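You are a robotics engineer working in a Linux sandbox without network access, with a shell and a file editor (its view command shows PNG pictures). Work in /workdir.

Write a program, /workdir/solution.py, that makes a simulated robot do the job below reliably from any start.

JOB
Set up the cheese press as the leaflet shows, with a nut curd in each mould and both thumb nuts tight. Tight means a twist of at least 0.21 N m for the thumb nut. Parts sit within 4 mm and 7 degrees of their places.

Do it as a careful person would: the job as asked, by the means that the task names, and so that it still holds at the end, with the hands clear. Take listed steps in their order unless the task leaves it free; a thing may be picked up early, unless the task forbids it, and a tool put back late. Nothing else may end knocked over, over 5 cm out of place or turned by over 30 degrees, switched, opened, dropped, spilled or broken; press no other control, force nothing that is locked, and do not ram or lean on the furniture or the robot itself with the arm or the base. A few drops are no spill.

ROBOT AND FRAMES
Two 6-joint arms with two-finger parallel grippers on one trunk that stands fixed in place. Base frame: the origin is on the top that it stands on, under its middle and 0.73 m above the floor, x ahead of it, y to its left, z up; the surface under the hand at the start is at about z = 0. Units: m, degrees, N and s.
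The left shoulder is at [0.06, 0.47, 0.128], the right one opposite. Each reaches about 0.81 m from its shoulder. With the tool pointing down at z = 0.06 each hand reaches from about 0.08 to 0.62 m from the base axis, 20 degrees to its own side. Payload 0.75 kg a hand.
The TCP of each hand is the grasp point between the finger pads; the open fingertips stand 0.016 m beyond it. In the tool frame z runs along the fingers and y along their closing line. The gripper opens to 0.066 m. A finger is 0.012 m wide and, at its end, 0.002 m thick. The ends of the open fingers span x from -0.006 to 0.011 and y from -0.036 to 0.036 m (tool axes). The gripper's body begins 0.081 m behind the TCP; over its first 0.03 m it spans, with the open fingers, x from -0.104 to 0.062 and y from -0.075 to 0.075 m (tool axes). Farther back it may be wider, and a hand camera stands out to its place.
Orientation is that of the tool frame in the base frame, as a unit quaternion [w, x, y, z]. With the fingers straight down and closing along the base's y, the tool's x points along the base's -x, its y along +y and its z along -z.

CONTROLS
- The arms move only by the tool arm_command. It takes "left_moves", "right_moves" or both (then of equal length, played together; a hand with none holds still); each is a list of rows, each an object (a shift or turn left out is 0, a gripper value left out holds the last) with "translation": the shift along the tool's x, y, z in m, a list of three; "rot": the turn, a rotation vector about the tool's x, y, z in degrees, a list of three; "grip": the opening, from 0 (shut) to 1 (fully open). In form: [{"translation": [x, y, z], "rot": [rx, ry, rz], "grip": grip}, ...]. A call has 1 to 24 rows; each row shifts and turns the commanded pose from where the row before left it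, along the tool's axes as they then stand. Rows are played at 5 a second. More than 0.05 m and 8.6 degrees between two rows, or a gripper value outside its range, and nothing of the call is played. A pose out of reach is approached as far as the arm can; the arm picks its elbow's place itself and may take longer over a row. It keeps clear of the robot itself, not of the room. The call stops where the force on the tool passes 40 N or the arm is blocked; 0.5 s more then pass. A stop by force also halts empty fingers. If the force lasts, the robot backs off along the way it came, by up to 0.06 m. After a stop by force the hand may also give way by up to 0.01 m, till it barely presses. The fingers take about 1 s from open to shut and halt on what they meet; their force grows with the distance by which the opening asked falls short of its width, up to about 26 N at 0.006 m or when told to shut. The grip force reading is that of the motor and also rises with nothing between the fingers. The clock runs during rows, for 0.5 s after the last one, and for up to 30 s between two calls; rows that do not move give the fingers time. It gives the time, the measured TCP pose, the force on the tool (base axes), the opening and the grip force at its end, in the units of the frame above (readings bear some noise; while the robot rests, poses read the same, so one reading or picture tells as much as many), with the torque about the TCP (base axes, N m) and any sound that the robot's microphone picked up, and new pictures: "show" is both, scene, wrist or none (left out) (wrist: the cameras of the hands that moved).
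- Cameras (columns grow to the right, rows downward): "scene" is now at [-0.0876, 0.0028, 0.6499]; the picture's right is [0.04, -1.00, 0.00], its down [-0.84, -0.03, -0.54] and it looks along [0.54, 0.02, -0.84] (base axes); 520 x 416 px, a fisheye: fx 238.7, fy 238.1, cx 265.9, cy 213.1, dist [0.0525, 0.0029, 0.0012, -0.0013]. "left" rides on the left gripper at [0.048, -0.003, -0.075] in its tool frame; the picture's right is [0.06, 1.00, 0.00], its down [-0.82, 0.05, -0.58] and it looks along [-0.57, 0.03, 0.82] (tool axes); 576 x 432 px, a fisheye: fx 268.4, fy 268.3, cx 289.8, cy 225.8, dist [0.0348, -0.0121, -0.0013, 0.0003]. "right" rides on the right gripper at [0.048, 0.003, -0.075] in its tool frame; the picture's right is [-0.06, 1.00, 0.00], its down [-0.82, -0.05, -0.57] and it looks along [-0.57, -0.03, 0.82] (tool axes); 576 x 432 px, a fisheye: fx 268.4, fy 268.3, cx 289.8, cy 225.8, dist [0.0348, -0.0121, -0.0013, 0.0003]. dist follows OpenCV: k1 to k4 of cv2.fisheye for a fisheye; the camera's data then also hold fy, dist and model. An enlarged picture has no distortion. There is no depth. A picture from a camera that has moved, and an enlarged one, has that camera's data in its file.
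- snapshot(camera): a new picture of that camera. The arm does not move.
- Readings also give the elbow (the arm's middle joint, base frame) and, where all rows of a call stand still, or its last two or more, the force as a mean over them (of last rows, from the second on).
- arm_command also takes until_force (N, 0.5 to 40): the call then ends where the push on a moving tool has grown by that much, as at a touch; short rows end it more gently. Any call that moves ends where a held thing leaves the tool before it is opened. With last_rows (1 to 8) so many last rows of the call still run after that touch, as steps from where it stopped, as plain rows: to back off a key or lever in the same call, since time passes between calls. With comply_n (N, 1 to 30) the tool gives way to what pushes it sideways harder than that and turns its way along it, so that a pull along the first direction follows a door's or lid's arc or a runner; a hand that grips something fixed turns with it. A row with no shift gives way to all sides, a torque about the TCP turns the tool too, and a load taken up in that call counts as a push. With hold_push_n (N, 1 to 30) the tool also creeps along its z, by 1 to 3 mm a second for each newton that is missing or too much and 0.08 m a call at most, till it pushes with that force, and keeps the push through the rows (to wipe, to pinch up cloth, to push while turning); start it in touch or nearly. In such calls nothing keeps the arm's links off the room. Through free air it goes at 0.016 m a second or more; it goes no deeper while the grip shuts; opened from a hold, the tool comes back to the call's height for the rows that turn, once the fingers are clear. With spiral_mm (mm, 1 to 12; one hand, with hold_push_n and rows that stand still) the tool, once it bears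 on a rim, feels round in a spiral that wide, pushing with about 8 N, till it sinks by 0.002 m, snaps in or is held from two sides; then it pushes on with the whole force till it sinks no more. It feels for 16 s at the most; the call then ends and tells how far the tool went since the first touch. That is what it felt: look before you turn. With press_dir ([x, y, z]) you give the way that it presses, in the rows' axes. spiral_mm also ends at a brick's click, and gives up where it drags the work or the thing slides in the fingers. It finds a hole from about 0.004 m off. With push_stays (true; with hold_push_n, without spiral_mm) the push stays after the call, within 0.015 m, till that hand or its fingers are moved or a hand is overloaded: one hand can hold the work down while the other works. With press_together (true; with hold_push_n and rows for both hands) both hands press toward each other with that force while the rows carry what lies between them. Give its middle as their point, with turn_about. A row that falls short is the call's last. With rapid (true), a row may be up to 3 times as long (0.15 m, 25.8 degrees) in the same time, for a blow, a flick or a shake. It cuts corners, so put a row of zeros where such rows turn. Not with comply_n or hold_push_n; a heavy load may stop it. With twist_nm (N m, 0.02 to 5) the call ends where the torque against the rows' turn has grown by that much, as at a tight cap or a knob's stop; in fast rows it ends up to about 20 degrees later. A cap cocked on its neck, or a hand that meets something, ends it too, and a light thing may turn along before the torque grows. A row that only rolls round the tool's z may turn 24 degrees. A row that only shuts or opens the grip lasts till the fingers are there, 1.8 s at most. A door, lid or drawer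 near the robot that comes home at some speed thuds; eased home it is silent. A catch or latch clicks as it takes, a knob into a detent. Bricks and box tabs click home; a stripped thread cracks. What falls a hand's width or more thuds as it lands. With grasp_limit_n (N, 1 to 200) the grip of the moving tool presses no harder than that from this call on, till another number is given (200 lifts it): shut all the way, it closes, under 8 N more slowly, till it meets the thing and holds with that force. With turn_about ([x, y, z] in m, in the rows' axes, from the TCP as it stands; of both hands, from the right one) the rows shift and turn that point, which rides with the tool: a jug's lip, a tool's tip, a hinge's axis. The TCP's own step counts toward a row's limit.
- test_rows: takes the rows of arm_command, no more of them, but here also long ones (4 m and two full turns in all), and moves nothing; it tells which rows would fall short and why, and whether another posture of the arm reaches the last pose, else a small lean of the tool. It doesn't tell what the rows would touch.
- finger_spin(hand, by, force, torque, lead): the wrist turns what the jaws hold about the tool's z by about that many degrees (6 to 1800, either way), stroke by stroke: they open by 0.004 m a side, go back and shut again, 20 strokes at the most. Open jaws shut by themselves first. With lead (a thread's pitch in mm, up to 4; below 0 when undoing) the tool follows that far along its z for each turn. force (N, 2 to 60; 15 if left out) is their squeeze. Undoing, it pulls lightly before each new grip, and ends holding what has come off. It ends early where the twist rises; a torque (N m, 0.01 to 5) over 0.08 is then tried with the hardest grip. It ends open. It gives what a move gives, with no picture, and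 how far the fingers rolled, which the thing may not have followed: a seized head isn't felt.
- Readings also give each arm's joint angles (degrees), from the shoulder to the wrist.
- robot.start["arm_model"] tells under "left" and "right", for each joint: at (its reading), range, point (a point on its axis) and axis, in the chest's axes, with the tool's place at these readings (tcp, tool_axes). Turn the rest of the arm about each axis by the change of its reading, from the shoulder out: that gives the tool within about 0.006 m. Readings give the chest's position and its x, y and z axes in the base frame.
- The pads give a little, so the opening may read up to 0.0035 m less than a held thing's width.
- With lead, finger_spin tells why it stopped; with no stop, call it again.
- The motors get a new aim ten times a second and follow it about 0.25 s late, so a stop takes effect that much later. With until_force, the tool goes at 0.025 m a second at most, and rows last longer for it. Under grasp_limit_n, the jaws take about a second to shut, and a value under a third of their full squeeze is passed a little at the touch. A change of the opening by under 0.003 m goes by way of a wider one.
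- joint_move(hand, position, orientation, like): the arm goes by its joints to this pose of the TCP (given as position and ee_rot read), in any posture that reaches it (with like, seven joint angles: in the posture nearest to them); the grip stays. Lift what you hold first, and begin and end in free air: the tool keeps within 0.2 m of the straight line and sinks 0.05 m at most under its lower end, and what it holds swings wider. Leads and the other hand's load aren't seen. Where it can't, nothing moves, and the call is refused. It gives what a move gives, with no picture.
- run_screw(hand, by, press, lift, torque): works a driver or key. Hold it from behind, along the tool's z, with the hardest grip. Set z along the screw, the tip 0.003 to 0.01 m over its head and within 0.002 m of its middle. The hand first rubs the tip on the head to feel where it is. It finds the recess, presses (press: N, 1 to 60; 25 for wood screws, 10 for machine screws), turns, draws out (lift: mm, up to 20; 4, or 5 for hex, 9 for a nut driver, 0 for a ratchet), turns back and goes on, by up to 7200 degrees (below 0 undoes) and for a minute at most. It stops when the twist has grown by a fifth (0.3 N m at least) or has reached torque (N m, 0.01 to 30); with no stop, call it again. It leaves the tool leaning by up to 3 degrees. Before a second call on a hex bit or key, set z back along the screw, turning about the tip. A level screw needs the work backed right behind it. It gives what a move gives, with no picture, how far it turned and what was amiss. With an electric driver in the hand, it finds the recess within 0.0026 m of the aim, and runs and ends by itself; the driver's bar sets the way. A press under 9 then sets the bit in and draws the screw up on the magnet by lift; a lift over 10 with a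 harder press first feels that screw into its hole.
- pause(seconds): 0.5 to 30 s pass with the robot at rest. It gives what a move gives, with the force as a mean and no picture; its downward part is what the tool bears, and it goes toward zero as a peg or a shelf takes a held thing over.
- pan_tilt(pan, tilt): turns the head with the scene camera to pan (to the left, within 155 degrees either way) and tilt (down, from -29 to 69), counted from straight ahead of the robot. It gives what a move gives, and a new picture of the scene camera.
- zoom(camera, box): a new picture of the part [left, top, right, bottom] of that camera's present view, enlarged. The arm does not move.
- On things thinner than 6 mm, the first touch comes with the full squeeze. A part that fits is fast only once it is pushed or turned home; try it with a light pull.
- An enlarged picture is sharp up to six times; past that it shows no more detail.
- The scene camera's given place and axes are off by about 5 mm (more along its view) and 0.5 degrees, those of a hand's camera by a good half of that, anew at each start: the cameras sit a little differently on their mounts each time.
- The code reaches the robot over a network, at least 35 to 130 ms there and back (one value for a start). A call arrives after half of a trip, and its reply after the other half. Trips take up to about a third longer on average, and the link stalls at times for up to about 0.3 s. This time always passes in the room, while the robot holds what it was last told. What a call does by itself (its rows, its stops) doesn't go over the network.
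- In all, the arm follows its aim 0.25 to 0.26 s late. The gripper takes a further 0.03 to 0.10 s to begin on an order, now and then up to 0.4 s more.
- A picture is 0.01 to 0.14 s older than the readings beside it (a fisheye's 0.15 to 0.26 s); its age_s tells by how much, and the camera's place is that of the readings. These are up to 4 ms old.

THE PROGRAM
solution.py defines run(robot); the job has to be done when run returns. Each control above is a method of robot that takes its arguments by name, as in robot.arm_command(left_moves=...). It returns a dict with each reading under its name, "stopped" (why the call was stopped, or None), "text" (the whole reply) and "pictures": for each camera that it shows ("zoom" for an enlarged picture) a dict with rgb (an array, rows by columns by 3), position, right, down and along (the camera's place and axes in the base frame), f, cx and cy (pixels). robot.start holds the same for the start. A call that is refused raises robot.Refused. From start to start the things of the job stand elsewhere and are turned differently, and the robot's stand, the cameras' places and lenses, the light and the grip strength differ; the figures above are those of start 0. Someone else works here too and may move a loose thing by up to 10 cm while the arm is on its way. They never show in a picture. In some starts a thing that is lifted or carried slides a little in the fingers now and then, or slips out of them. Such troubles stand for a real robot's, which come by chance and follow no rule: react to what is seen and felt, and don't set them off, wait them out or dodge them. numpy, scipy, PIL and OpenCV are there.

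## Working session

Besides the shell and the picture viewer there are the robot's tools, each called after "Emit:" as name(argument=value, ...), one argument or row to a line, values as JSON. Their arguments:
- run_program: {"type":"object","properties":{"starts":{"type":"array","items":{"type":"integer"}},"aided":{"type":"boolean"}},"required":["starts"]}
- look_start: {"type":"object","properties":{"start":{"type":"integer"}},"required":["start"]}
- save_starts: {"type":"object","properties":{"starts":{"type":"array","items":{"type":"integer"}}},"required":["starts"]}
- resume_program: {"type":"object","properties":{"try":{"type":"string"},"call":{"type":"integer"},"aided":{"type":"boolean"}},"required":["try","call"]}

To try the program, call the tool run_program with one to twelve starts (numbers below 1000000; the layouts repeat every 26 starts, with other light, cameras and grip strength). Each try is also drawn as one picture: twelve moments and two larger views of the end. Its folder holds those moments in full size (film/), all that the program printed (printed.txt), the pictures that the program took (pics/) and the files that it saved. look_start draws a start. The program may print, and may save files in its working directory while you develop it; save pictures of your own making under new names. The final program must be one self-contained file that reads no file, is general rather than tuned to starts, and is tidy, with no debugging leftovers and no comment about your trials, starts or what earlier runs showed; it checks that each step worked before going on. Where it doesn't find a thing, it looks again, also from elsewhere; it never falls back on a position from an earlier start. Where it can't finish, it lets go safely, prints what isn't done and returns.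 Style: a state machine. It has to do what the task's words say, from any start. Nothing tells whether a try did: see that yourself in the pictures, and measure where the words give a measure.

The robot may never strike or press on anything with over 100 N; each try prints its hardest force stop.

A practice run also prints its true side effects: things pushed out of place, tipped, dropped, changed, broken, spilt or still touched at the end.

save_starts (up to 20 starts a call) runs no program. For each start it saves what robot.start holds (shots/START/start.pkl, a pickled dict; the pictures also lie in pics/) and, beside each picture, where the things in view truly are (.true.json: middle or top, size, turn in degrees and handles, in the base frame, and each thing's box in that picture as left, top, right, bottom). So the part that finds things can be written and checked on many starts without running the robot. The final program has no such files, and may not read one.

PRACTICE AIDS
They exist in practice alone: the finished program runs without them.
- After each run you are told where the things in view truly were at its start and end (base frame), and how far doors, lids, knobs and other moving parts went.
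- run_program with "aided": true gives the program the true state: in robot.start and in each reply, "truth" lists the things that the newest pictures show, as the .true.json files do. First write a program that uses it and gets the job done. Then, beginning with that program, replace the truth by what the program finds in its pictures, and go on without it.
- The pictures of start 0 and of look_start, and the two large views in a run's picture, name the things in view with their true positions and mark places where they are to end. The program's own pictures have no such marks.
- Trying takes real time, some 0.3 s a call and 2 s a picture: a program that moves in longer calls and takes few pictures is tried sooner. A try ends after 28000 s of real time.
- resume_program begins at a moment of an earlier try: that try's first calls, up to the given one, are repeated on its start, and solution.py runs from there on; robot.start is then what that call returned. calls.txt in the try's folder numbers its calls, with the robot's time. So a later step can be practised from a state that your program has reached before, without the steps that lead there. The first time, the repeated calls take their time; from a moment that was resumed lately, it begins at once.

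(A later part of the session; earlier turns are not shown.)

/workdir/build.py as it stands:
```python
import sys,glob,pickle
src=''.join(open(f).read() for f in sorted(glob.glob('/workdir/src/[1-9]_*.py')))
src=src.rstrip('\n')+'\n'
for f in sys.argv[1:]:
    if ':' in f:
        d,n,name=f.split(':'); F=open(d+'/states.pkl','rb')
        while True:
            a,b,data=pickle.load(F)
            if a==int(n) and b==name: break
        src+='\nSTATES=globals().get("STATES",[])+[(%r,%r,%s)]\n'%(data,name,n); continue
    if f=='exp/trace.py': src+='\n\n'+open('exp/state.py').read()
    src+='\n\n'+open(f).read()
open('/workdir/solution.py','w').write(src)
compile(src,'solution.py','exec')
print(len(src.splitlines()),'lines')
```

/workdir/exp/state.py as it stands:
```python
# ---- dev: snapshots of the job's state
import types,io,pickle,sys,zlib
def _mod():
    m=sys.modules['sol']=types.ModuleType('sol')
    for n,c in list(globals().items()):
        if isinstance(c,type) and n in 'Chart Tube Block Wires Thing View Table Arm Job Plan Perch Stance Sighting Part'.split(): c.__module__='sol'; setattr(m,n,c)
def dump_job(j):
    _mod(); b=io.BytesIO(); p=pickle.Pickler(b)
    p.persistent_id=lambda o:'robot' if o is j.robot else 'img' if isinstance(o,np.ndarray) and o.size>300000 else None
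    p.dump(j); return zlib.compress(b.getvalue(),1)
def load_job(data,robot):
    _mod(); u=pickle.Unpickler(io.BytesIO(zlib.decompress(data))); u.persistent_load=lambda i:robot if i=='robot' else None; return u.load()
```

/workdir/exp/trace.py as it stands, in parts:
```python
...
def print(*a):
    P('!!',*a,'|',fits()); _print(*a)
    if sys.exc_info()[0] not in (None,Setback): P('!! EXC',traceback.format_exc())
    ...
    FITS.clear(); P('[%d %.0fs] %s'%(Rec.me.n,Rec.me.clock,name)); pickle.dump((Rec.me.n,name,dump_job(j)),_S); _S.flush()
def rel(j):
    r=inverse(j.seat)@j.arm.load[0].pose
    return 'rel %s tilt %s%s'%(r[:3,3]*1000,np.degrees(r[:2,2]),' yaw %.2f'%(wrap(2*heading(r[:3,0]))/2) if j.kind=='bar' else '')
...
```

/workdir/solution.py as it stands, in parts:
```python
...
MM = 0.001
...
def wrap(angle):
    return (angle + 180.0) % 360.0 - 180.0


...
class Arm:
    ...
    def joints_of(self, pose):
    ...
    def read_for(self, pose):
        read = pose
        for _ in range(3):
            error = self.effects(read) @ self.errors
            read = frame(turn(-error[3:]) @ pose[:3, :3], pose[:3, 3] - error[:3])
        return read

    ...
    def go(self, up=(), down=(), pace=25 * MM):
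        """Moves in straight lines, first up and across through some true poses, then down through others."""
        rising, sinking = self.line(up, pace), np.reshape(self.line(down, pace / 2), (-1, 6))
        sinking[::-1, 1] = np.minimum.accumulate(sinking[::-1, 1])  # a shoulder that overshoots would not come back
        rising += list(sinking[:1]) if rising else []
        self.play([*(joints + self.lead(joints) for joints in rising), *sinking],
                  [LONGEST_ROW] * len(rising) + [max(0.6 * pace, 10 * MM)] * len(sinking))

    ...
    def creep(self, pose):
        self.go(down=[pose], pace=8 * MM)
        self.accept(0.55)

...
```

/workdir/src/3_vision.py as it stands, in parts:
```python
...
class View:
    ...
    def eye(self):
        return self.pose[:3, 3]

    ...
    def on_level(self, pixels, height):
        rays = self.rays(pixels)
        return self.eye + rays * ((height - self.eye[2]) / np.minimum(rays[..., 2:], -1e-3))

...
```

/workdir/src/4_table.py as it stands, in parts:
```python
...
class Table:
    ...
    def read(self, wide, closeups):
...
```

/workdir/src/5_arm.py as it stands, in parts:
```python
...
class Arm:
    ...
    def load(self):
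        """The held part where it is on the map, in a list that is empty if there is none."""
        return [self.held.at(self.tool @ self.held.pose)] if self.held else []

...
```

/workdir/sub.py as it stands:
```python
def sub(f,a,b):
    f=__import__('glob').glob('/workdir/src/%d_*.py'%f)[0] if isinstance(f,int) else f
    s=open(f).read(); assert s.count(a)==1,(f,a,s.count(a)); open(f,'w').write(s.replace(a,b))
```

```bash
cd /workdir && grep -B12 -A14 "falls short" runs/048_start51/log.txt | cut -c1-330; echo ------; grep -B14 -A10 "falls short" runs/048_start67/log.txt | cut -c1-300
```

```text
   part 779 off [0.9 0.1 4. ] all:0.75/316[0.3,-0.1,0.3] press:0.69/335[0.,-0.,0.] col0.97
== perch ('nut', 1) left stroke 279 lean 0 [ -58.4   33.7   56.6    2.4   90.3 -141.3]
[780 1088s] run_down
   stroke 783 279:0.06/26 -279:-0.03/43 tool [-0.4 -0.9  4. ]
   stroke 786 279:0.07/26 -279:0.03/43 tool [-0.4 -0.4  4.3]
   stroke 789 279:0.05/27 -279:0.01/43 tool [-0.3 -0.9  6.4]
   stroke 792 279:0.07/28 -279:-0.02/43 tool [ 0.3 -0.4  8.9]
   stroke 795 279:0.01/28 -279:-0.01/43 tool [ 0.1 -0.3  9.3]
   stroke 798 279:0.05/28 -279:-0.02/43 tool [ 0.1 -1.   9.5]
   stroke 801 273:0.02/28 -273:-0.02/43 tool [ 0.4 -1.5  9.1]
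[801 1150s] tighten
      TEXT 825 arm_command ["left hand out of reach, approached as far as the arm can: row 1 (row 1: the arm can't take that pose from this posture; short by 0.0 m and 3.0 degrees)"]
!! Setback in tighten: the left arm falls short of its aim | 
[825 1176s] recover
[829 1182s] survey
   seat set() OK base:0.85/316[-0.,-0.1,-0.,] nut:85/63 nut:80/63 nut:71/63 nut:64/61 nut:68/64 nut:78/63 c98 nut:86/65 nut:82/64 nut:73/64 nut:65/64 nut:66/64 nut:72/62 c97 spring:83/14 c77 spring:87/17 c93 bar:91/296 c89 follower:72/65 c53 follower:71/50 c60 curd:00/0 c50 curd:00/0 c50 mould:75/155 c95 mould:72/107 c99 disc:00
   map 0 of 0 [('base', 346, -61, 83, 0)]
[843 1191s] perch
   part 846 off [  0.2   1.3 -54.5] all:0.70/386[-0.2,-0.2,-0.4] press:0.68/488[-0.1,0.,,0.,] col0.92
   part 848 off [  0.7   0.1 -35.8] all:0.71/383[-0.2,0.,,0.,] press:0.70/490[-0.1,0.,,0.,] col0.92
   part 850 off [ 0.5 -0.5 -9.6] all:0.68/410[-0.,-0.2,0.,] press:0.67/530[-0.1,0.,-0.,] col0.90
   part 852 off [-0.2 -0.2 -0.2] all:0.68/421[0.4,0.3,-0.9] press:0.68/535[0.,,0.1,-0.,] col0.90
== perch ('nut', -1) right stroke 280 lean 0 [  48.6   14.8   87.6   -1.9   77.4 -135.7]
[853 1211s] run_down
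[853 1211s] tighten
   stroke 881 3:0.01/43 3:0.03/43 3:-0.01/43 3:-0.02/43 3:0.01/43 3:0.01/43 -18:-0.02/43 18:0.07/28 18:0.13/28 18:0.10/28 18:0.07/28 18:0.10/28 18:0.07/28 18:0.07/28 18:0.11/28 18:0.11/28 18:0.11/28 18:0.06/28 18:0.16/28 15:0.35/28 3:0.36/28 3:0.43/28 3:0.06/47 3:0.01/47 3:0.04/47 3:0.00/47 3:0.04/47 3:0.01/47 -18:-0.01/47 18:0.
[881 1241s] leave
------
      lower rel [ 95.   45.9 256.3] tilt [ 0.8 -0.4] F [3.0, -7.1, 2.6]
      lower rel [ 95.6  46.  257.9] tilt [ 1.  -0.3] F [2.3, -4.5, 1.2]
      lower rel [ 96.1  46.5 259.5] tilt [ 1.1 -0.2] F [1.3, -4.1, 0.5]
      lower STIR rel [3.1] tilt
      lower rel [ 99.6  47.3 271.3] tilt [2.4 0.5] F [-0.7, 1.3, -1.2]
      lower STIR rel [1.7] tilt
      lower rel [102.8  47.  268.6] tilt [1.7 0.4] F [-0.9, 1.1, -3.8]
      lower rel [102.7  47.5 270.7] tilt [1.9 0.4] F [0.2, -0.4, -1.4]
      lower STIR rel [2.4] tilt
      lower rel [104.4  49.7 273.9] tilt [2.  0.2] F [-0.7, 0.4, -1.4]
      lower STIR rel [3.1] tilt
      lower rel [107.7  50.8 279.9] tilt [2.4 0.8] F [-1.1, 1.7, -0.7]
      lower STIR rel [1.7] tilt
      TEXT 553 arm_command ['left hand out of reach, approached as far as the arm can: row 6 (row 6: the arm is stretched; short by 0.003 m and 0.0 degrees)']
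!! Setback in lower: the left arm falls short of its aim | 
[553 1064s] recover
[556 1069s] survey
   seat {('follower', 1)} NOT SEEN {('follower', 1)} base:0.82/562[0.1,-0.1,0.,] follower:33/87 c01 follower:71/105 c89 curd:00/0 c50 mould:74/195 c97 disc:00/0 c50 [('c-1', -41.3, 1.6, 26.0), ('m-1', -42.0, 0.8, 16.0), ('d-1', -42.1, 0.5, 16.0)]
   map 5 of 6 []
[567 1079s] put_aside
[567 1079s] carry
[568 1090s] align
   meas 569 rel [-0.  -3.9 29.1] tilt [0.8 1.6] miss 3.2 held [-2.3  0.  35.6] all:0.89/122[-0.2,0.3,0.4] follower:0.58/75[-0.1,0.,-0.7] follower:0.79/83[-0.4,-0.4,-6.4]
      align rel [-1.3 -1.9 19.3] tilt [0.5 1.3] F [1.8, -1.5, 2.0]
      align rel [-1.4 -1.9 15. ] tilt [0.4 1.3] F [-2.4, 1.4, 1.2]
```

```bash
cd /workdir && grep -A3 "\] tighten" runs/048_start164/log.txt | cut -c1-600; cat exp/tw.sh; cat exp/sum.py; ls runs/048_start164
```

```text
[731 1065s] tighten
   stroke 757 3:-0.01/43 3:0.02/43 3:0.03/43 3:0.04/43 3:0.06/43 3:0.01/43 -18:0.00/43 18:0.10/27 18:0.06/27 18:0.09/27 18:0.05/27 18:0.04/27 18:0.08/27 18:0.07/27 18:0.03/27 18:0.08/27 18:0.04/27 18:0.04/27 18:0.08/27 18:0.03/27 18:0.07/27 18:0.04/27 18:0.09/27 -288:-0.04/43 tool [-0.4 -0.7  5.5]
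   stroke 789 18:0.11/28 18:0.08/28 18:0.20/28 14:0.26/28 8:0.12/27 8:0.26/27 8:0.33/27 5:0.33/27 5:0.31/28 5:0.26/28 6:0.17/27 8:0.16/27 16:0.28/28 7:0.19/27 7:0.14/27 15:0.32/27 5:0.25/28 5:0.18/27 9:0.13/27 15:0.31/28 6:0.18/27 6:0.10/27 15:0.25/27 9:0.18/27 9:0.20/27 14:0.31/27 6:0.29/27 6:0.12/27 6:0.25/27 -279:-0.01/43 tool [-0.  -0.9  5.4]
[789 1132s] leave
--
[817 1168s] tighten
   stroke 837 3:0.00/47 3:0.02/47 3:-0.04/47 3:0.01/47 3:0.03/47 3:-0.03/47 -18:-0.02/47 18:0.20/26 11:0.23/26 9:0.21/26 9:0.18/26 11:0.23/26 9:0.25/26 7:0.27/26 6:0.31/26 5:0.31/26 5:0.34/26 -89:-0.06/43 tool [-0.1  0.3  2.4]
[837 1191s] leave
[838 1193s] survey
for d in runs/$1_start*; do echo -n "${d#runs/} "; grep -B1 "leave" $d/log.txt | grep stroke | tail -2 | sed -E 's/tool.*//; s/\/[0-9]+//g; s/0\././g' | python3 -c "
import sys
print(' | '.join(' '.join(l.split()[-8:-1]) for l in sys.stdin))"; done
import sys,re,glob
for d in sorted(glob.glob('runs/%s_*'%sys.argv[1])):
    L=open(d+'/log.txt').read().split('\n'); out=[]; cur=None
    for l in L:
        if l.startswith('=='):
            w=l.split(); cur=[w[1][:4]+('*' if w[2]=='None' else '')+(('p'+re.search(r'pitch (\d+)',l)[1]).replace('p0','') if 'pitch' in l else ''),0,0,0]; out.append(cur)
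        elif l.startswith('   part') and cur: cur[1]+=1
        elif l.startswith('   meas') and cur: cur[2]+=1
        elif l.endswith('] lower') and cur: cur[3]+=1
        elif l.startswith('['): n=l.split()[0][1:]
        elif l.startswith('!! Setback'): out.append('<%s %s>'%(n,l[14:70]))
        elif 'NOT SEEN' in l: out.append('<%s NOTSEEN>'%n)
        elif l.startswith('   map'):
            w=l.split()
            if w[1]!=w[3]: out.append('<%s map %s/%s>'%(n,w[1],w[3]))
        elif 'Error' in l: out.append('<%s>'%l)
    print(d[5:],' '.join(o if isinstance(o,str) else '%s:%d/%d/%d'%tuple(o) for o in out))
calls.txt
film
film.png
log.txt
pics
printed.txt
rec.pkl
solution.py
states.pkl
```

```bash
cd /workdir && n=$(grep -n "^\[398 " runs/048_start67/log.txt | head -1 | cut -d: -f1); sed -n "$((n-75)),$((n+45))p" runs/048_start67/log.txt | cut -c1-200
```

```text
[298 425s] reach
   part 302 off [-13.    1.1 -48.2] all:0.75/393[0.2,-0.4,0.6] curd:0.85/73[0.1,0.,-0.5] col0.91
   part 304 off [ -6.6   1.3 -26.2] all:0.77/386[-0.,,0.1,-0.1] curd:0.90/78[0.2,0.1,-0.3] col0.97
   part 306 off [-1.7  0.8 -6. ] all:0.75/370[0.2,-0.,-0.4] curd:0.86/88[0.1,-0.1,-0.1] col0.98
   part 308 off [ 0.2 -0.  -0.4] all:0.76/364[-0.,,0.2,0.1] curd:0.83/91[0.,0.,0.] col0.98
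[308 445s] grasp
[309 448s] lift
   held 311 w 42.9 [ 2.7 -0.1 32.6] [ 0.2 -0.1] all:0.75/255[-0.4,0.1,0.4] curd:0.83/71[-0.2,-0.1,0.4]
[311 450s] carry
[312 455s] align
   meas 313 rel [-0.9  0.3 66.6] tilt [ 0.3 -0.3] miss 1.0 held [ 2.8 -0.1 32.8] all:0.82/445[-0.3,-0.3,-1.1] curd:0.76/71[-0.,-0.1,-0.2] press:0.79/334[0.,-0.,-0.4] mould:0.74/78[0.1,0.1,-0.,]
      align rel [ 0.7 -0.5 61.3] tilt [ 0.1 -0.1] F [1.1, 1.2, 2.4]
      align rel [ 0.5  0.2 55.9] tilt [ 0.1 -0. ] F [0.9, 1.6, 2.1]
      align rel [-0.   0.5 52. ] tilt [ 0.1 -0. ] F [1.6, 0.9, 1.2]
      align rel [ 0.3  0.3 48.8] tilt [0.  0.1] F [0.4, 2.5, 3.2]
      align rel [ 0.3  0.2 45.3] tilt [-0.1  0. ] F [0.1, 0.7, 2.0]
      align rel [ 0.2 -0.  41.9] tilt [-0.1  0. ] F [0.7, 0.8, 2.3]
   meas 320 rel [ 0.3 -0.1 41.2] tilt [0. 0.] miss 0.3 held [ 2.8 -0.1 32.8] all:0.79/464[0.,-0.2,0.2] curd:0.76/71[-0.,0.,-0.] press:0.77/328[-0.,-0.,,0.1] mould:0.61/90[-0.1,0.,,0.,]
[320 462s] lower
      lower rel [ 0.5 -0.4 38.7] tilt [0.1 0.1] F [0.4, 1.3, 3.0]
      lower rel [ 0.1  0.  37.3] tilt [0.1 0.1] F [1.3, 1.3, 2.6]
      lower rel [-0.2  0.1 34.8] tilt [0.1 0.1] F [0.3, 1.4, 3.2]
      lower rel [ 0.2  0.1 32.5] tilt [0. 0.] F [0.8, 1.8, 3.0]
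      lower rel [ 0.1  0.2 31.1] tilt [0. 0.] F [1.4, 1.9, 1.9]
      lower rel [-0.6  0.  28.7] tilt [0. 0.] F [0.7, 1.3, 2.2]
   end 327 rel [-0.8  0.2 28.5] tilt [ 0.2 -0.1] held [ 3.  -0.1 32.7] all:0.79/456[0.1,-0.1,0.4] curd:0.70/59[-0.1,-0.1,0.1]
[327 468s] release
[328 470s] leave
[329 471s] survey
   seat {('curd', 1)} OK base:0.82/561[0.,0.1,0.,] curd:52/26 c80 curd:76/26 c94 mould:81/200 c94 mould:76/209 c93 disc:00/0 c50 disc:00/0 c50 [('m-1', -42.0, 0.8, 16.0), ('d1', 41.5, 0.2, 16.0), ('d-
   map 7 of 7 []
== follower ('follower', -1) right cost 0.4 at [ 296.8 -467.6    7.9] tilt 22 pitch 0 x 3 spot None
[340 479s] reach
   part 343 off [-12.8  -0.  -43.3] all:0.75/324[-0.1,0.3,-0.8] follower:0.79/103[-0.1,0.8,0.2] col0.73
   part 345 off [ -8.7  -1.4 -27.6] all:0.74/338[-0.1,0.1,-0.2] follower:0.79/123[-0.,,0.1,-0.2] col0.64
   part 347 off [-1.8 -0.3 -6. ] all:0.71/331[0.6,0.,0.,] follower:0.72/127[0.1,0.,0.,] col0.68
   part 349 off [ 0.6 -0.8  0.2] all:0.70/319[-0.1,-0.1,-0.2] follower:0.70/128[-0.1,-0.,,0.,] col0.65
[349 497s] grasp
[350 499s] lift
   held 352 w 22.6 [ 2.6 -0.2 35.7] [ 0.1 -0.4] all:0.75/218[-0.3,-0.1,-0.,] follower:0.71/91[0.3,0.2,-0.3]
[352 500s] carry
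[354 510s] align
   meas 355 rel [ 0.6  2.4 43.6] tilt [-0.2  0.6] miss 2.5 held [ 2.8 -0.1 35.5] all:0.77/350[-0.2,-0.2,-0.3] follower:0.78/94[-0.4,-0.2,0.2] press:0.74/278[0.1,-0.1,0.1] mould:0.69/72[-0.3,0.2,0.,]
      align rel [ 0.4  1.2 35.8] tilt [ 0.3 -0.1] F [0.4, 0.9, 2.0]
      align rel [ 0.7  0.4 31.9] tilt [0.2 0.1] F [1.3, 1.3, 3.9]
      align rel [-0.4 -0.1 27.6] tilt [-0.  0.] F [0.8, 1.0, 2.4]
      align rel [ 0.1 -0.6 23.6] tilt [-0.  0.] F [0.6, 0.8, 3.1]
      align rel [-0.2 -0.3 20.8] tilt [-0.  0.] F [0.9, 0.7, 2.7]
      align rel [ 0.2 -0.8 17.9] tilt [-0.  0.] F [0.6, 1.7, 3.0]
      align rel [-0.  -0.3 14.2] tilt [ 0.  -0.1] F [0.3, 0.4, 2.2]
   meas 363 rel [-0.1  0.2 15.3] tilt [ 0.5 -0. ] miss 0.2 held [ 3.  -0.1 35.2] all:0.75/354[0.3,-0.1,-0.4] follower:0.73/94[-0.1,-0.,,0.3] press:0.73/298[0.1,-0.1,-0.5] mould:0.64/85[0.,0.,-0.]
[363 517s] lower
      lower rel [-0.  -0.  12.8] tilt [ 0.5 -0. ] F [0.1, 1.7, 3.2]
      lower rel [-0.   0.4 10.9] tilt [ 0.5 -0. ] F [0.7, 1.8, 2.2]
      lower rel [0.2 0.1 9. ] tilt [ 0.5 -0. ] F [0.6, 0.9, 2.5]
      lower rel [ 0.2 -0.2  6.8] tilt [0.4 0.1] F [1.9, 1.4, 3.3]
      lower rel [ 0.8 -0.3  4.1] tilt [0.4 0.1] F [1.2, -0.1, 3.2]
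      lower rel [0.3 0.1 1.5] tilt [ 0.5 -0. ] F [0.6, 0.9, 2.0]
      lower rel [ 0.7 -0.2  1.1] tilt [0.3 0.2] F [0.2, 1.4, 6.9]
   end 371 rel [-0.3 -0.1  1.4] tilt [1.1 0.1] held [ 3.5 -0.7 34.9] all:0.79/333[0.1,0.2,-0.1] follower:0.55/80[0.1,-0.4,0.3]
[371 525s] release
[372 526s] leave
[373 528s] survey
   seat {('follower', -1)} OK base:0.82/562[-0.1,0.,,0.,] follower:72/105 c88 curd:72/27 c94 curd:00/0 c50 mould:80/200 c91 mould:75/195 c97 disc:00/0 c50 disc:00/0 c50 [('m-1', -41.9, 0.8, 16.0), ('d
   map 6 of 6 []
== follower ('follower', 1) left cost 4.0 at [386.  211.6  10.2] tilt 0 pitch 15 x -3 spot None
[384 535s] reach
   part 387 off [ 10.8  -1.6 -44.8] all:0.82/250[0.,,0.9,-1.2] follower:0.84/89[0.2,0.2,-0.1] col0.96
   part 389 off [  5.3  -0.8 -25. ] all:0.82/244[0.2,0.3,-0.,] follower:0.83/100[0.1,0.,-0.,] col0.88
   part 391 off [ 0.9 -0.4 -5.9] all:0.80/227[-0.1,0.1,-0.2] follower:0.83/92[0.1,0.1,-0.2] col0.89
   part 393 off [-0.3  0.2 -0.3] all:0.79/226[0.1,-0.1,0.,] follower:0.82/103[0.1,-0.1,-0.1] col0.90
[393 553s] grasp
[394 555s] lift
   held 396 w 22.6 [-2.9 -0.  35.7] [14.6 -0. ] all:0.82/146[-0.3,0.5,-0.2] follower:0.79/79[-0.,-0.1,-0.8]
[396 556s] carry
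[398 567s] align
   meas 399 rel [ 0.1 -1.  38.6] tilt [1.1 0.3] miss 1.0 held [-2.8 -0.1 35.7] all:0.75/446[0.9,0.4,-0.7] follower:0.66/87[0.1,0.6,-0.,] follower:0.67/87[0.1,0.6,0.,] press:0.67/381[0.1,-0.,-0.,] moul
      align rel [ 1.6 -0.2 29.6] tilt [-0.4 -0.3] F [-6.2, 11.6, -3.4]
      align rel [-0.1 -0.9 28. ] tilt [-0.2 -0.1] F [0.9, 0.1, 3.2]
      align rel [ 0.5 -0.4 16.5] tilt [-0.5 -0.3] F [2.8, -4.7, 3.1]
      align rel [-0.2  0.8  9.6] tilt [-0.4 -0.3] F [3.1, -5.1, 2.7]
   meas 404 rel [-2.1  0.2 12.5] tilt [ 1.3 -0. ] miss 2.1 held [-0.7 -0.8 32.9] all:0.71/447[0.1,0.2,-0.1] follower:0.53/87[0.2,-0.3,0.6] follower:0.71/89[0.6,-0.8,3.3] press:0.68/366[-0.,,0.,,0.3] m
   meas 406 rel [ 1.9  1.1 28.7] tilt [-1.2  0.2] miss 2.2 held [-3.2 -0.1 36.3] all:0.74/438[-0.1,0.1,-0.6] follower:0.55/89[0.1,0.3,-0.1] follower:0.67/87[-0.6,1.1,-3.9] press:0.66/396[-0.,-0.1,-0.3
      align rel [ 0.8  1.5 16.7] tilt [-1.  0.] F [3.7, -7.8, 1.9]
      align rel [0.3 1.1 9. ] tilt [-0.6 -0.3] F [4.0, -7.8, 1.6]
   meas 409 rel [-1.9  0.1 12.5] tilt [ 1.4 -0.3] miss 1.9 held [-0.3 -0.8 32.5] all:0.71/460[0.1,-0.1,0.2] follower:0.53/87[0.,0.,0.1] follower:0.69/89[0.8,-1.2,4.4] press:0.69/361[-0.,,0.,,0.3] moul
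   meas 411 rel [ 2.  -1.5 31.7] tilt [-1.2 -0.2] miss 2.5 held [-3.2 -0.  36.2] all:0.75/441[-0.,-0.,-0.6] follower:0.56/88[0.1,0.3,-0.,] follower:0.68/84[-0.6,1.3,-4.2] press:0.66/393[-0.,-0.2,-0.5]
      align rel [ 1.4 -0.2 17.8] tilt [-1.1 -0.6] F [4.8, -7.7, 2.3]
      align rel [ 0.5 -0.4  2.8] tilt [-0.8 -0.4] F [6.6, -11.9, 1.3]
   meas 414 rel [-1.3  0.2  8.8] tilt [ 0.3 -0.8] miss 1.3 held [-0.2  0.3 29.5] all:0.74/453[0.4,0.,0.6] follower:0.55/84[-0.1,-0.6,0.2] follower:0.71/79[-0.2,-1.,,7.1] press:0.72/351[0.,0.,0.2] moul
[414 584s] lower
      lower rel [-1.7  0.1  9.1] tilt [ 0.3 -0.9] F [5.9, -11.0, 0.3]
      lower rel [-1.8  0.4  7.3] tilt [ 0.6 -0.8] F [6.1, -11.5, 2.0]
      lower rel [-2.1  0.3  7.1] tilt [ 0.8 -0.7] F [7.4, -11.2, 3.3]
      lower rel [-2.4  0.4  7. ] tilt [ 1.  -0.6] F [6.1, -10.5, 4.0]
      lower STIR rel [1.7] tilt
      lower rel [-1.2  0.5 10.2] tilt [ 0.7 -0.5] F [1.5, -3.5, 0.8]
      lower STIR rel [2.4] tilt
      lower rel [-0.8  1.9 12. ] tilt [ 0.7 -0.7] F [-0.5, -0.1, -1.5]
      lower STIR rel [2.4] tilt
      lower rel [-2.   1.1 14.9] tilt [ 0.9 -0.6] F [4.3, -8.7, 1.5]
      lower STIR rel [2.4] tilt
      lower rel [-0.4  1.3 17.8] tilt [ 0.7 -0.7] F [1.2, -1.6, -0.2]
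      lower STIR rel [2.4] tilt
      lower rel [-0.1  1.1 22.6] tilt [ 0.6 -0.6] F [-4.3, 5.6, -1.4]
      lower STIR rel [1.7] tilt
      lower rel [-1.   0.2 31. ] tilt [ 0.9 -0.5] F [-4.4, 7.6, -2.9]
      lower STIR rel [1.7] tilt
      lower rel [-2.   0.2 40.8] tilt [ 1.2 -0.4] F [1.1, -2.1, 1.2]
      lower STIR rel [1.7] tilt
      lower rel [-0.6  0.7 53.3] tilt [ 0.9 -0.5] F [-3.6, 7.9, -3.0]
      lower STIR rel [1.7] tilt
      lower rel [-1.2  1.  73.3] tilt [ 1.8 -0.2] F [1.9, -4.5, 2.7]
      lower STIR rel [1.7] tilt
      lower rel [-0.8  0.9 92.9] tilt [ 1.5 -0.3] F [0.2, -0.5, 1.4]
      lower STIR rel [1.7] tilt
      lower rel [  2.9   2.6 122.5] tilt [ 1.8 -0.1] F [-1.5, 5.0, -0.7]
      lower STIR rel [1.7] tilt
      lower rel [ 16.    8.6 145.9] tilt [ 1.7 -0.1] F [-2.0, 4.4, -2.1]
      lower STIR rel [1.7] tilt
      lower rel [ 26.9  13.4 158.5] tilt [ 0.7 -0.5] F [2.0, -4.2, 0.7]
```

```bash
cd /workdir && cat exp/seg.py && python3 - <<'E'
import pickle,numpy as np
np.set_printoptions(precision=1,suppress=True,linewidth=200)
F=open('runs/048_start67/rec.pkl','rb');i=0
while i<420:
    n,k,r=pickle.load(F)
    if i>=397 and n=='arm_command':
        rows=k['left_moves']
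        print(i,len(rows),np.sum([x.get('translation',[0,0,0]) for x in rows],0)*1000,np.array(r['left_position'])*1000,r['left_joint angles'],r['left_wrist_force'],r['left_elbow'])
    i+=1
E
```

```text
# compact view of an insertion: python3 exp/seg.py RUN CALL  (the plan that contains CALL)
import sys,re
L=open('runs/%s/log.txt'%sys.argv[1]).read().split('\n'); N=int(sys.argv[2]); s=0
for i,l in enumerate(L):
    if l.startswith('=='): s=i
    if l.startswith('[') and int(l.split()[0][1:])>=N: break
out=[L[s]]; low=[]
q=lambda t:re.sub(r'\[ +','[',re.sub(' +',' ',t))
for k,l in enumerate(L[s+1:],s+1):
    if l.startswith('      lower'): low.append(l); continue
    if low:
        out.append('   low '+' '.join(q(re.search(r'rel (\[.*?\])',x)[1]) for x in (low if len(low)<4 else low[:1]+low[-2:]))+q(low[-1][low[-1].index(' tilt'):])); low=[]
    if l.startswith('   meas') and L[k+1].endswith('lower'): out.append(re.sub(r'(\w\w)\w*:0\.(\d+)/(\d+)\[.*?\]',r'\1\2/\3',q(l)))
    if l.startswith('   held'): out.append(q(l)[:60])
    if l.endswith(('release','recover')): break
print('\n'.join(out[:int((sys.argv+[99])[3])]))
397 24 [  -7.3 -149.6 -183.3] [351.9   8.4 238.6] [56.4, 37.8, 0.0, 31.4, 3.6, 100.8, 100.9] [8.6, -12.4, 6.1] [0.188, 0.2779, 0.328]
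398 19 [ 38.6   8.8 134.8] [308.4 -57.5 137.4] [62.2, 41.7, 0.0, 44.7, 7.6, 82.4, 152.7] [0.8, -2.4, 2.4] [0.174, 0.254, 0.3122]
400 3 [-0.9  0.1  6.3] [308.  -56.8 128.7] [62.2, 43.3, 0.0, 43.2, 7.6, 83.9, 152.1] [-6.2, 11.6, -3.4] [0.176, 0.2501, 0.3061]
401 3 [-0.3  0.   5.3] [308.5 -58.4 127.1] [62.3, 43.5, 0.0, 43.2, 7.5, 83.4, 152.1] [0.9, 0.1, 3.2] [0.1759, 0.249, 0.3051]
402 2 [-0.7  0.4  2.6] [308.1 -58.  115.6] [62.3, 43.5, 0.0, 45.4, 7.5, 81.6, 152.3] [2.8, -4.7, 3.1] [0.1759, 0.249, 0.3051]
403 3 [-1.3  0.1  6.5] [307.  -58.7 108.7] [62.4, 43.5, 0.0, 46.7, 7.5, 80.2, 152.4] [3.1, -5.1, 2.7] [0.1759, 0.249, 0.3051]
405 11 [  1.9   0.6 -11.9] [306.5 -56.9 127.9] [62.6, 43.6, 0.0, 42.7, 6.9, 84.4, 152.7] [0.0, -2.0, 2.3] [0.175, 0.248, 0.3039]
407 3 [ 0.7 -0.9  1. ] [306.2 -57.9 115.9] [62.5, 43.6, 0.0, 45.1, 7.2, 82.1, 152.3] [3.7, -7.8, 1.9] [0.175, 0.248, 0.3039]
408 3 [-1.3 -1.1  6.9] [306.8 -58.3 108.2] [62.3, 43.5, 0.0, 46.7, 7.7, 80.3, 152.0] [4.0, -7.8, 1.6] [0.1759, 0.2491, 0.304]
410 11 [  2.    1.1 -11.6] [308.4 -56.7 130.5] [62.4, 43.3, 0.0, 42.8, 6.8, 84.2, 153.0] [2.3, -1.7, 1.9] [0.1749, 0.249, 0.3059]
412 3 [0.8 0.8 0. ] [307.4 -57.3 116.7] [62.5, 43.3, 0.0, 45.5, 7.1, 81.7, 152.6] [4.8, -7.7, 2.3] [0.1749, 0.249, 0.3059]
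413 4 [-1.4  0.1  7.9] [307.5 -58.  101.6] [62.5, 43.1, 0.0, 48.7, 7.3, 78.3, 152.1] [6.6, -11.9, 1.3] [0.1751, 0.2499, 0.3061]
415 2 [-0.4 -0.1  2. ] [307.6 -58.4 101.9] [62.5, 43.1, 0.0, 48.8, 7.3, 78.2, 152.0] [5.9, -11.0, 0.3] [0.1751, 0.2499, 0.3061]
416 2 [-0.4 -0.1  2. ] [307.3 -58.4 100. ] [62.5, 42.9, 0.0, 49.4, 7.3, 77.5, 151.9] [6.1, -11.5, 2.0] [0.174, 0.2499, 0.3068]
417 2 [-0.5 -0.1  2.3] [307.3 -58.6  99.8] [62.5, 42.7, 0.0, 49.9, 7.3, 77.0, 151.9] [7.4, -11.2, 3.3] [0.1739, 0.251, 0.3079]
418 2 [-0.5 -0.1  2.4] [307.2 -58.8  99.7] [62.5, 42.5, 0.0, 50.2, 7.4, 76.7, 151.8] [6.1, -10.5, 4.0] [0.174, 0.251, 0.3091]
419 2 [ 0.3  0.  -1.5] [307.1 -58.6  99.7] [62.5, 42.5, 0.0, 50.4, 7.4, 76.6, 151.8] [7.0, -11.5, 4.1] [0.174, 0.251, 0.3091]
```

```bash
cd /workdir && grep "stroke 881" runs/048_start51/log.txt; grep -A30 "^\[881" runs/048_start51/log.txt | cut -c1-420 | grep -v "part\|seat"; python3 - <<'E'
import pickle,numpy as np
np.set_printoptions(precision=1,suppress=True,linewidth=200)
F=open('runs/048_start51/rec.pkl','rb');i=0
while i<830:
    n,k,r=pickle.load(F)
    if i>=820 and n=='arm_command':
        rows=k['left_moves']
        print(i,len(rows),rows[:2],np.array(r['left_position'])*1000,r['left_joint angles'],r['left_wrist_force'],r['left_torque'],r['left_width'])
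    i+=1
E
```

```text
   stroke 881 3:0.01/43 3:0.03/43 3:-0.01/43 3:-0.02/43 3:0.01/43 3:0.01/43 -18:-0.02/43 18:0.07/28 18:0.13/28 18:0.10/28 18:0.07/28 18:0.10/28 18:0.07/28 18:0.07/28 18:0.11/28 18:0.11/28 18:0.11/28 18:0.06/28 18:0.16/28 15:0.35/28 3:0.36/28 3:0.43/28 3:0.06/47 3:0.01/47 3:0.04/47 3:0.00/47 3:0.04/47 3:0.01/47 -18:-0.01/47 18:0.16/27 17:0.15/27 17:0.15/27 18:0.13/27 18:0.23/27 11:0.24/27 10:0.28/27 7:0.28/27 7:0.26/27 7:0.27/27 8:0.30/27 6:0.31/27 6:0.32/27 5:0.32/27 5:0.31/27 5:0.34/27 5:0.37/27 3:0.35/27 -175:-0.04/43 tool [0.2 0.4 5.5]
[881 1241s] leave
[882 1243s] survey
   map 0 of 0 []
[895 1250s] perch
== perch ('nut', 1) left stroke 279 lean 0 [ -57.4   33.7   57.4    2.5   90.2 -141.2]
[904 1270s] run_down
[904 1270s] tighten
   stroke 916 3:0.05/47 3:-0.01/47 3:0.03/47 3:0.00/47 3:0.01/47 3:0.03/47 -18:0.01/47 18:0.58/28 2:0.53/28 -20:0.01/43 tool [0.  0.3 7.1]
[916 1283s] leave
[917 1285s] survey
   map 0 of 0 []
[931 1297s] finish
!! The press is set up and both thumb nuts are tight. | 
820 2 [{'rot': [0, 0, 18.0]}, {}] [347.9  49.4 145.6] [57.0, 32.4, 0.0, 58.6, -3.6, 89.5, -56.4] [-3.5, 17.3, -3.9] [-0.16, -0.55, 0.06] 0.028
821 2 [{'rot': [0, 0, 18.0]}, {}] [348.3  48.2 145.5] [57.0, 32.5, 0.0, 58.4, -3.5, 89.3, -74.1] [-3.8, 17.3, -6.5] [-0.24, -0.44, 0.16] 0.028
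822 2 [{'rot': [0, 0, 15.468253968253967]}, {}] [349.2  46.9 145.4] [57.0, 32.5, 0.0, 58.4, -3.5, 88.9, -89.0] [3.7, 6.2, 0.1] [0.12, -0.12, 0.35] 0.028
823 2 [{'rot': [0, 0, 3.30952380952381]}, {}] [349.2  46.7 145.4] [57.0, 32.5, 0.0, 58.3, -3.5, 88.8, -92.0] [4.0, 6.5, -1.3] [-0.02, -0.12, 0.36] 0.028
824 2 [{'rot': [0, 0, 2.912698412698413]}, {}] [349.3  46.4 145.4] [57.0, 32.5, 0.0, 58.3, -3.5, 88.8, -94.8] [2.8, 6.6, -1.8] [-0.02, -0.16, 0.43] 0.028
825 12 [{'grip': 0.6515151515151514}, {'rot': [0, 0, -23.76904761904762]}] [349.1  46.1 145.1] [57.1, 32.5, 0.0, 58.3, -3.4, 88.8, -94.6] [1.4, -2.8, 1.2] [0.11, 0.01, 0.02] 0.0431
826 4 [{}, {}] [349.1  46.2 145.1] [57.0, 32.5, 0.0, 58.3, -3.4, 88.8, -94.6] [1.6, -2.9, 1.3] [0.09, -0.02, -0.02] 0.0431
827 2 [{'grip': 0.8348484848484847}, {}] [349.4  46.4 145.2] [57.0, 32.5, 0.0, 58.3, -3.6, 88.8, -94.6] [-2.8, 3.5, -2.2] [-0.14, -0.02, -0.01] 0.0549
828 7 [{'translation': [0.0019998809643317905, 0.0004443992658612894, -0.030746969238441585], 'rot': [-2.806541195519146, 0.31272237886552956, -0.2162919537945507]}, {'translation': [0.0005864418258940685, -0.0001843716285244712, -0.007504112377369532], 'rot': [0.020933481301447763, 0.08081172524991663, -0.047265453151718255]}] [336.4  40.6 207.2] [58.7, 32.1, 0.0, 47.1, -3.9, 99.1, -93.4] [-1.9, 2.8, -4.4] [-0.15, -0.05, 0.0] 0.0549
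829 3 [{'translation': [-0.0008189821775905493, -6.244826362286626e-06, 0.013059652446260325], 'rot': [1.411890079860797, -0.1065143244895624, 0.10010849076629219]}, {'translation': [-0.0007944334045188837, 0.0003169701692512926, 0.01305732355039768], 'rot': [1.411890079860797, -0.1065143244895624, 0.10010849076629219]}] [336.9  39.9 202.3] [58.7, 32.5, 0.0, 47.4, -3.9, 98.8, -93.4] [2.5, -1.5, 3.0] [0.16, 0.06, -0.02] 0.0549
```

```bash
cd /workdir && grep -h "out of reach" runs/04*/log.txt | sed -E 's/TEXT [0-9]+//' | cut -c1-220 | sort | uniq -c | sort -rn | head -20; grep -l "out of reach" runs/0[34]*/log.txt
```

```text
      1        arm_command ['left hand out of reach, approached as far as the arm can: row 6 (row 6: the arm is stretched; short by 0.003 m and 0.0 degrees)']
      1        arm_command ["right hand out of reach, approached as far as the arm can: row 22 (row 22: the arm would meet the robot's body; short by 0.004 m and 1.0 degrees)"]
      1        arm_command ["left hand out of reach, approached as far as the arm can: row 1 (row 1: the arm can't take that pose from this posture; short by 0.0 m and 3.0 degrees)"]
runs/030_start78/log.txt
runs/035_start138/log.txt
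runs/038_start23/log.txt
runs/044_start163/log.txt
runs/048_start51/log.txt
runs/048_start67/log.txt
```

```bash
cd /workdir; cat runs/048_start164/printed.txt; for d in runs/048_start{144,165,166,167,168,185}; do echo $d; grep -A3 "\] tighten" $d/log.txt | grep stroke | sed -E 's/tool.*//; s/\/[0-9]+//g; s/0\././g; s/ +stroke//' ; done
```

```text
Setback in lift: the curd is not seen in the fingers
Setback in recover: the right arm stopped in row 1 (right hand): the held thing left the tool; the commanded pose is now the measured one
The press is set up and both thumb nuts are tight.
runs/048_start144
 966 3:-.01 3:-.02 3:.00 3:.02 3:.01 3:-.02 -18:-.01 18:.08 18:.01 18:.08 18:.00 18:.14 -90:.00 
 974 18:.09 18:.10 18:.04 18:.06 18:.07 -90:-.03 
 982 18:.11 18:.06 18:.04 18:.01 18:.07 -90:-.03 
 1046 3:-.01 3:-.01 3:.01 3:.00 3:.01 3:.06 -18:.04 18:.17 15:.22 11:.20 11:.24 9:.25 8:.24 8:.36 3:.29 3:.28 6:.30 5:.40 -97:.01 
runs/048_start165
 900 3:.00 3:.04 3:.04 3:.03 3:-.01 3:.03 -18:.00 18:.08 18:.04 18:.04 18:.03 18:.03 18:.05 18:.01 18:.04 18:.05 18:.10 18:.07 18:.12 18:.17 16:.21 13:.31 6:.31 6:.28 6:.33 -279:-.05 
 938 3:.04 3:.00 3:.00 3:.03 3:.04 3:.01 -18:-.04 18:.04 18:.36 4:.41 2:.33 -42:-.04 
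runs/048_start166
 717 3:.04 3:.01 3:.05 3:.03 3:-.06 3:.02 -18:-.02 18:.04 18:.05 18:.07 18:.04 18:.09 18:.08 18:.02 18:.08 18:.05 18:.04 18:.06 18:.05 18:.06 18:.02 18:.06 18:.09 -288:.00 
 725 18:.09 18:.16 16:.35 4:.37 3:.43 -59:-.01 
 773 3:.01 3:.03 3:.00 3:.04 3:.01 3:.01 -18:-.01 18:.20 13:.20 13:.29 6:.27 6:.25 7:.28 7:.29 6:.27 6:.37 3:.29 3:.32 5:.36 3:.35 -96:-.01 
runs/048_start167
 708 3:.04 3:.05 3:.03 3:.03 3:.03 3:.05 -18:.01 18:.05 18:.08 18:.06 18:.02 18:.05 18:.04 18:.04 18:.04 18:.05 18:.07 18:.07 18:.05 18:.06 18:.06 18:.07 18:.09 -288:-.02 
 716 18:.11 18:.18 17:.34 5:.36 4:.42 -62:.02 
 764 3:.03 3:.01 3:.01 3:.00 3:.01 3:-.01 -18:-.04 18:.18 14:.19 13:.20 12:.23 10:.24 9:.30 5:.28 5:.33 4:.28 4:.26 6:.28 6:.34 4:.34 4:.37 -115:-.05 
runs/048_start168
 756 3:.03 3:.00 3:.00 3:-.01 3:.00 3:.00 -18:-.01 18:.03 18:.06 18:.07 18:.10 18:.09 18:.06 18:.09 18:.07 18:-.02 18:.04 18:.03 18:.03 18:.04 18:.05 18:.04 18:.09 -288:.00 
 765 18:.08 18:.15 16:.27 6:.26 6:.37 2:.35 -67:.00 
 812 3:.01 3:.01 3:-.01 3:-.01 3:.01 3:.03 -18:.04 18:.15 16:.20 12:.22 10:.23 10:.26 7:.27 7:.24 7:.34 4:.30 4:.26 5:.36 3:.37 -102:.01 
runs/048_start185
 952 3:.03 3:.04 3:.02 3:.00 3:.01 3:.03 -18:-.02 18:.09 18:.02 18:.08 18:.01 18:.08 18:.07 18:.03 18:.04 18:.06 18:.03 18:.05 18:.07 18:.05 18:.03 18:.06 18:.07 -288:-.03 
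 963 18:.09 18:.16 17:.27 7:.32 5:.26 5:.25 8:.42 2:.39 -81:.02 
 1007 3:-.03 3:.01 3:.02 3:.03 3:-.02 3:.00 -18:-.04 18:.14 17:.19 13:.23 9:.32 4:.29 4:.33 4:.28 4:.28 6:.29 6:.35 3:.32 -88:-.01 
```

```bash
cd /workdir && cat > exp/elb.py <<'E'
import sys,re,glob,pickle,numpy as np
rows=[]
for d in sorted(sum([glob.glob('runs/%s_*'%r) for r in sys.argv[1:]],[])):
    try: L=open(d+'/log.txt').read().split('\n'); F=open(d+'/rec.pkl','rb')
    except Exception: continue
    J=[]
    try:
        while True:
            n,k,r=pickle.load(F); J.append({s:r.get(s+'_joint angles') for s in('left','right')} if isinstance(r,dict) else {})
    except Exception: pass
    cur=None
    for l in L:
        if l.startswith('==') and 'perch' not in l:
            m=re.match(r"== (\w+) (None|\(.*?\)) (\w+)",l); cur=None if m[2]=='None' else dict(d=d[5:],kind=m[1],side=m[3],meas=0,stir=0,elb=None,low=99)
            if cur: rows.append(cur)
        elif l.startswith('==') or l.endswith('put_aside'): cur=None
        elif cur and l.startswith('   meas'):
            cur['meas']+=1; n=int(l.split()[1])
            if cur['meas']==2:
                for i in range(n,0,-1):
                    if i<len(J) and J[i].get(cur['side']): cur['elb']=J[i][cur['side']][3]; cur['n']=n; break
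        elif cur and 'STIR' in l: cur['stir']+=1
rows=[r for r in rows if r['elb'] and r['kind']!='bar']
for a,b in[(0,40),(40,45),(45,50),(50,55),(55,60),(60,70),(70,90),(90,180)]:
    s=[r for r in rows if a<=r['elb']<b]
    if s: print(a,b,len(s),'meas>2: %.2f'%np.mean([r['meas']>2 for r in s]),'meas>4: %.2f'%np.mean([r['meas']>4 for r in s]),'stir: %.2f'%np.mean([r['stir']>0 for r in s]))
print([(r['d'],r['kind'],r['n'],r['elb'],r['meas'],r['stir']) for r in rows if r['meas']>4])
E
python3 exp/elb.py 038 040 041 042 043 044 048
```

```text
0 40 15 meas>2: 0.13 meas>4: 0.00 stir: 0.13
40 45 14 meas>2: 0.36 meas>4: 0.07 stir: 0.14
45 50 26 meas>2: 0.54 meas>4: 0.12 stir: 0.15
50 55 23 meas>2: 0.43 meas>4: 0.04 stir: 0.04
55 60 30 meas>2: 0.20 meas>4: 0.07 stir: 0.07
60 70 47 meas>2: 0.13 meas>4: 0.00 stir: 0.09
70 90 108 meas>2: 0.11 meas>4: 0.00 stir: 0.07
90 180 196 meas>2: 0.09 meas>4: 0.01 stir: 0.05
[('042_start39', 'follower', 365, 93.9, 6, 0), ('044_start118', 'follower', 494, 55.4, 6, 0), ('044_start118', 'nut', 814, 45.1, 6, 1), ('044_start92', 'follower', 469, 56.2, 8, 0), ('044_start92', 'nut', 728, 45.7, 6, 0), ('048_start66', 'follower', 532, 54.2, 8, 0), ('048_start66', 'nut', 943, 40.4, 6, 0), ('048_start67', 'follower', 404, 46.7, 6, 42)]
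```

```bash
cd /workdir && PYTHONPATH=. python3 - <<'E'
from sub import sub
sub(7,"tries = sum(abs(catch - height) < 4 * MM for catch in catches)","tries = sum(catch < height + 4 * MM for catch in catches)")
sub(7,"lag = max(lag + step - 1.3 * (height - self.height), 0)","lag = max(lag + step - 1.3 * abs(height - self.height), 0)")
sub(5,'''    def creep(self, pose):
        self.go(down=[pose], pace=8 * MM)
''','''    def creep(self, pose):
        """A short step down; if the shoulder has to go back for it, it is led as on the way up."""
        back = self.joints_of(self.read_for(pose))[1] < self.joints[1] - 0.3
        self.go([pose] if back else [], [pose], pace=8 * MM)
''')
sub(1,'''def wrap(angle):
    return (angle + 180.0) % 360.0 - 180.0


''','')
E
grep -n "wrap(" src/*; sed -i 's/^def rel(j):/wrap=lambda a:(a+180.0)%360.0-180.0\ndef rel(j):/' exp/trace.py
python3 build.py && python3 -m pyflakes solution.py 2>&1 | head; python3 - <<'E'
import ast,re
src=open('/workdir/solution.py').read(); t=ast.parse(src)
names=set()
for n in ast.walk(t):
    if isinstance(n,(ast.FunctionDef,ast.ClassDef)): names.add(n.name)
    if isinstance(n,ast.Name) and isinstance(n.ctx,ast.Store): names.add(n.id)
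    if isinstance(n,ast.Attribute) and isinstance(n.ctx,ast.Store): names.add(n.attr)
print([n for n in names if len(re.findall(r'\b%s\b'%n,src))<2])
E
timeout 500 python3 -c "S=33;exec(open('exp/mock.py').read())" 2>&1 | tail -5; python3 build.py exp/trace.py; df -h /workdir | tail -1
```

```text
1980 lines
python3.13: No module named pyflakes
['on_level']
The press is set up and both thumb nuts are tight.
2093 lines
/dev/vda        252G   32G   51G  39% /
```

```bash
cd /workdir && PYTHONPATH=. python3 - <<'E'
from sub import sub
sub(3,'''    def on_level(self, pixels, height):
        rays = self.rays(pixels)
        return self.eye + rays * ((height - self.eye[2]) / np.minimum(rays[..., 2:], -1e-3))

''','')
E
grep -n on_level src/* exp/trace.py exp/state.py exp/mock.py; python3 build.py exp/trace.py
```

```text
2089 lines
```

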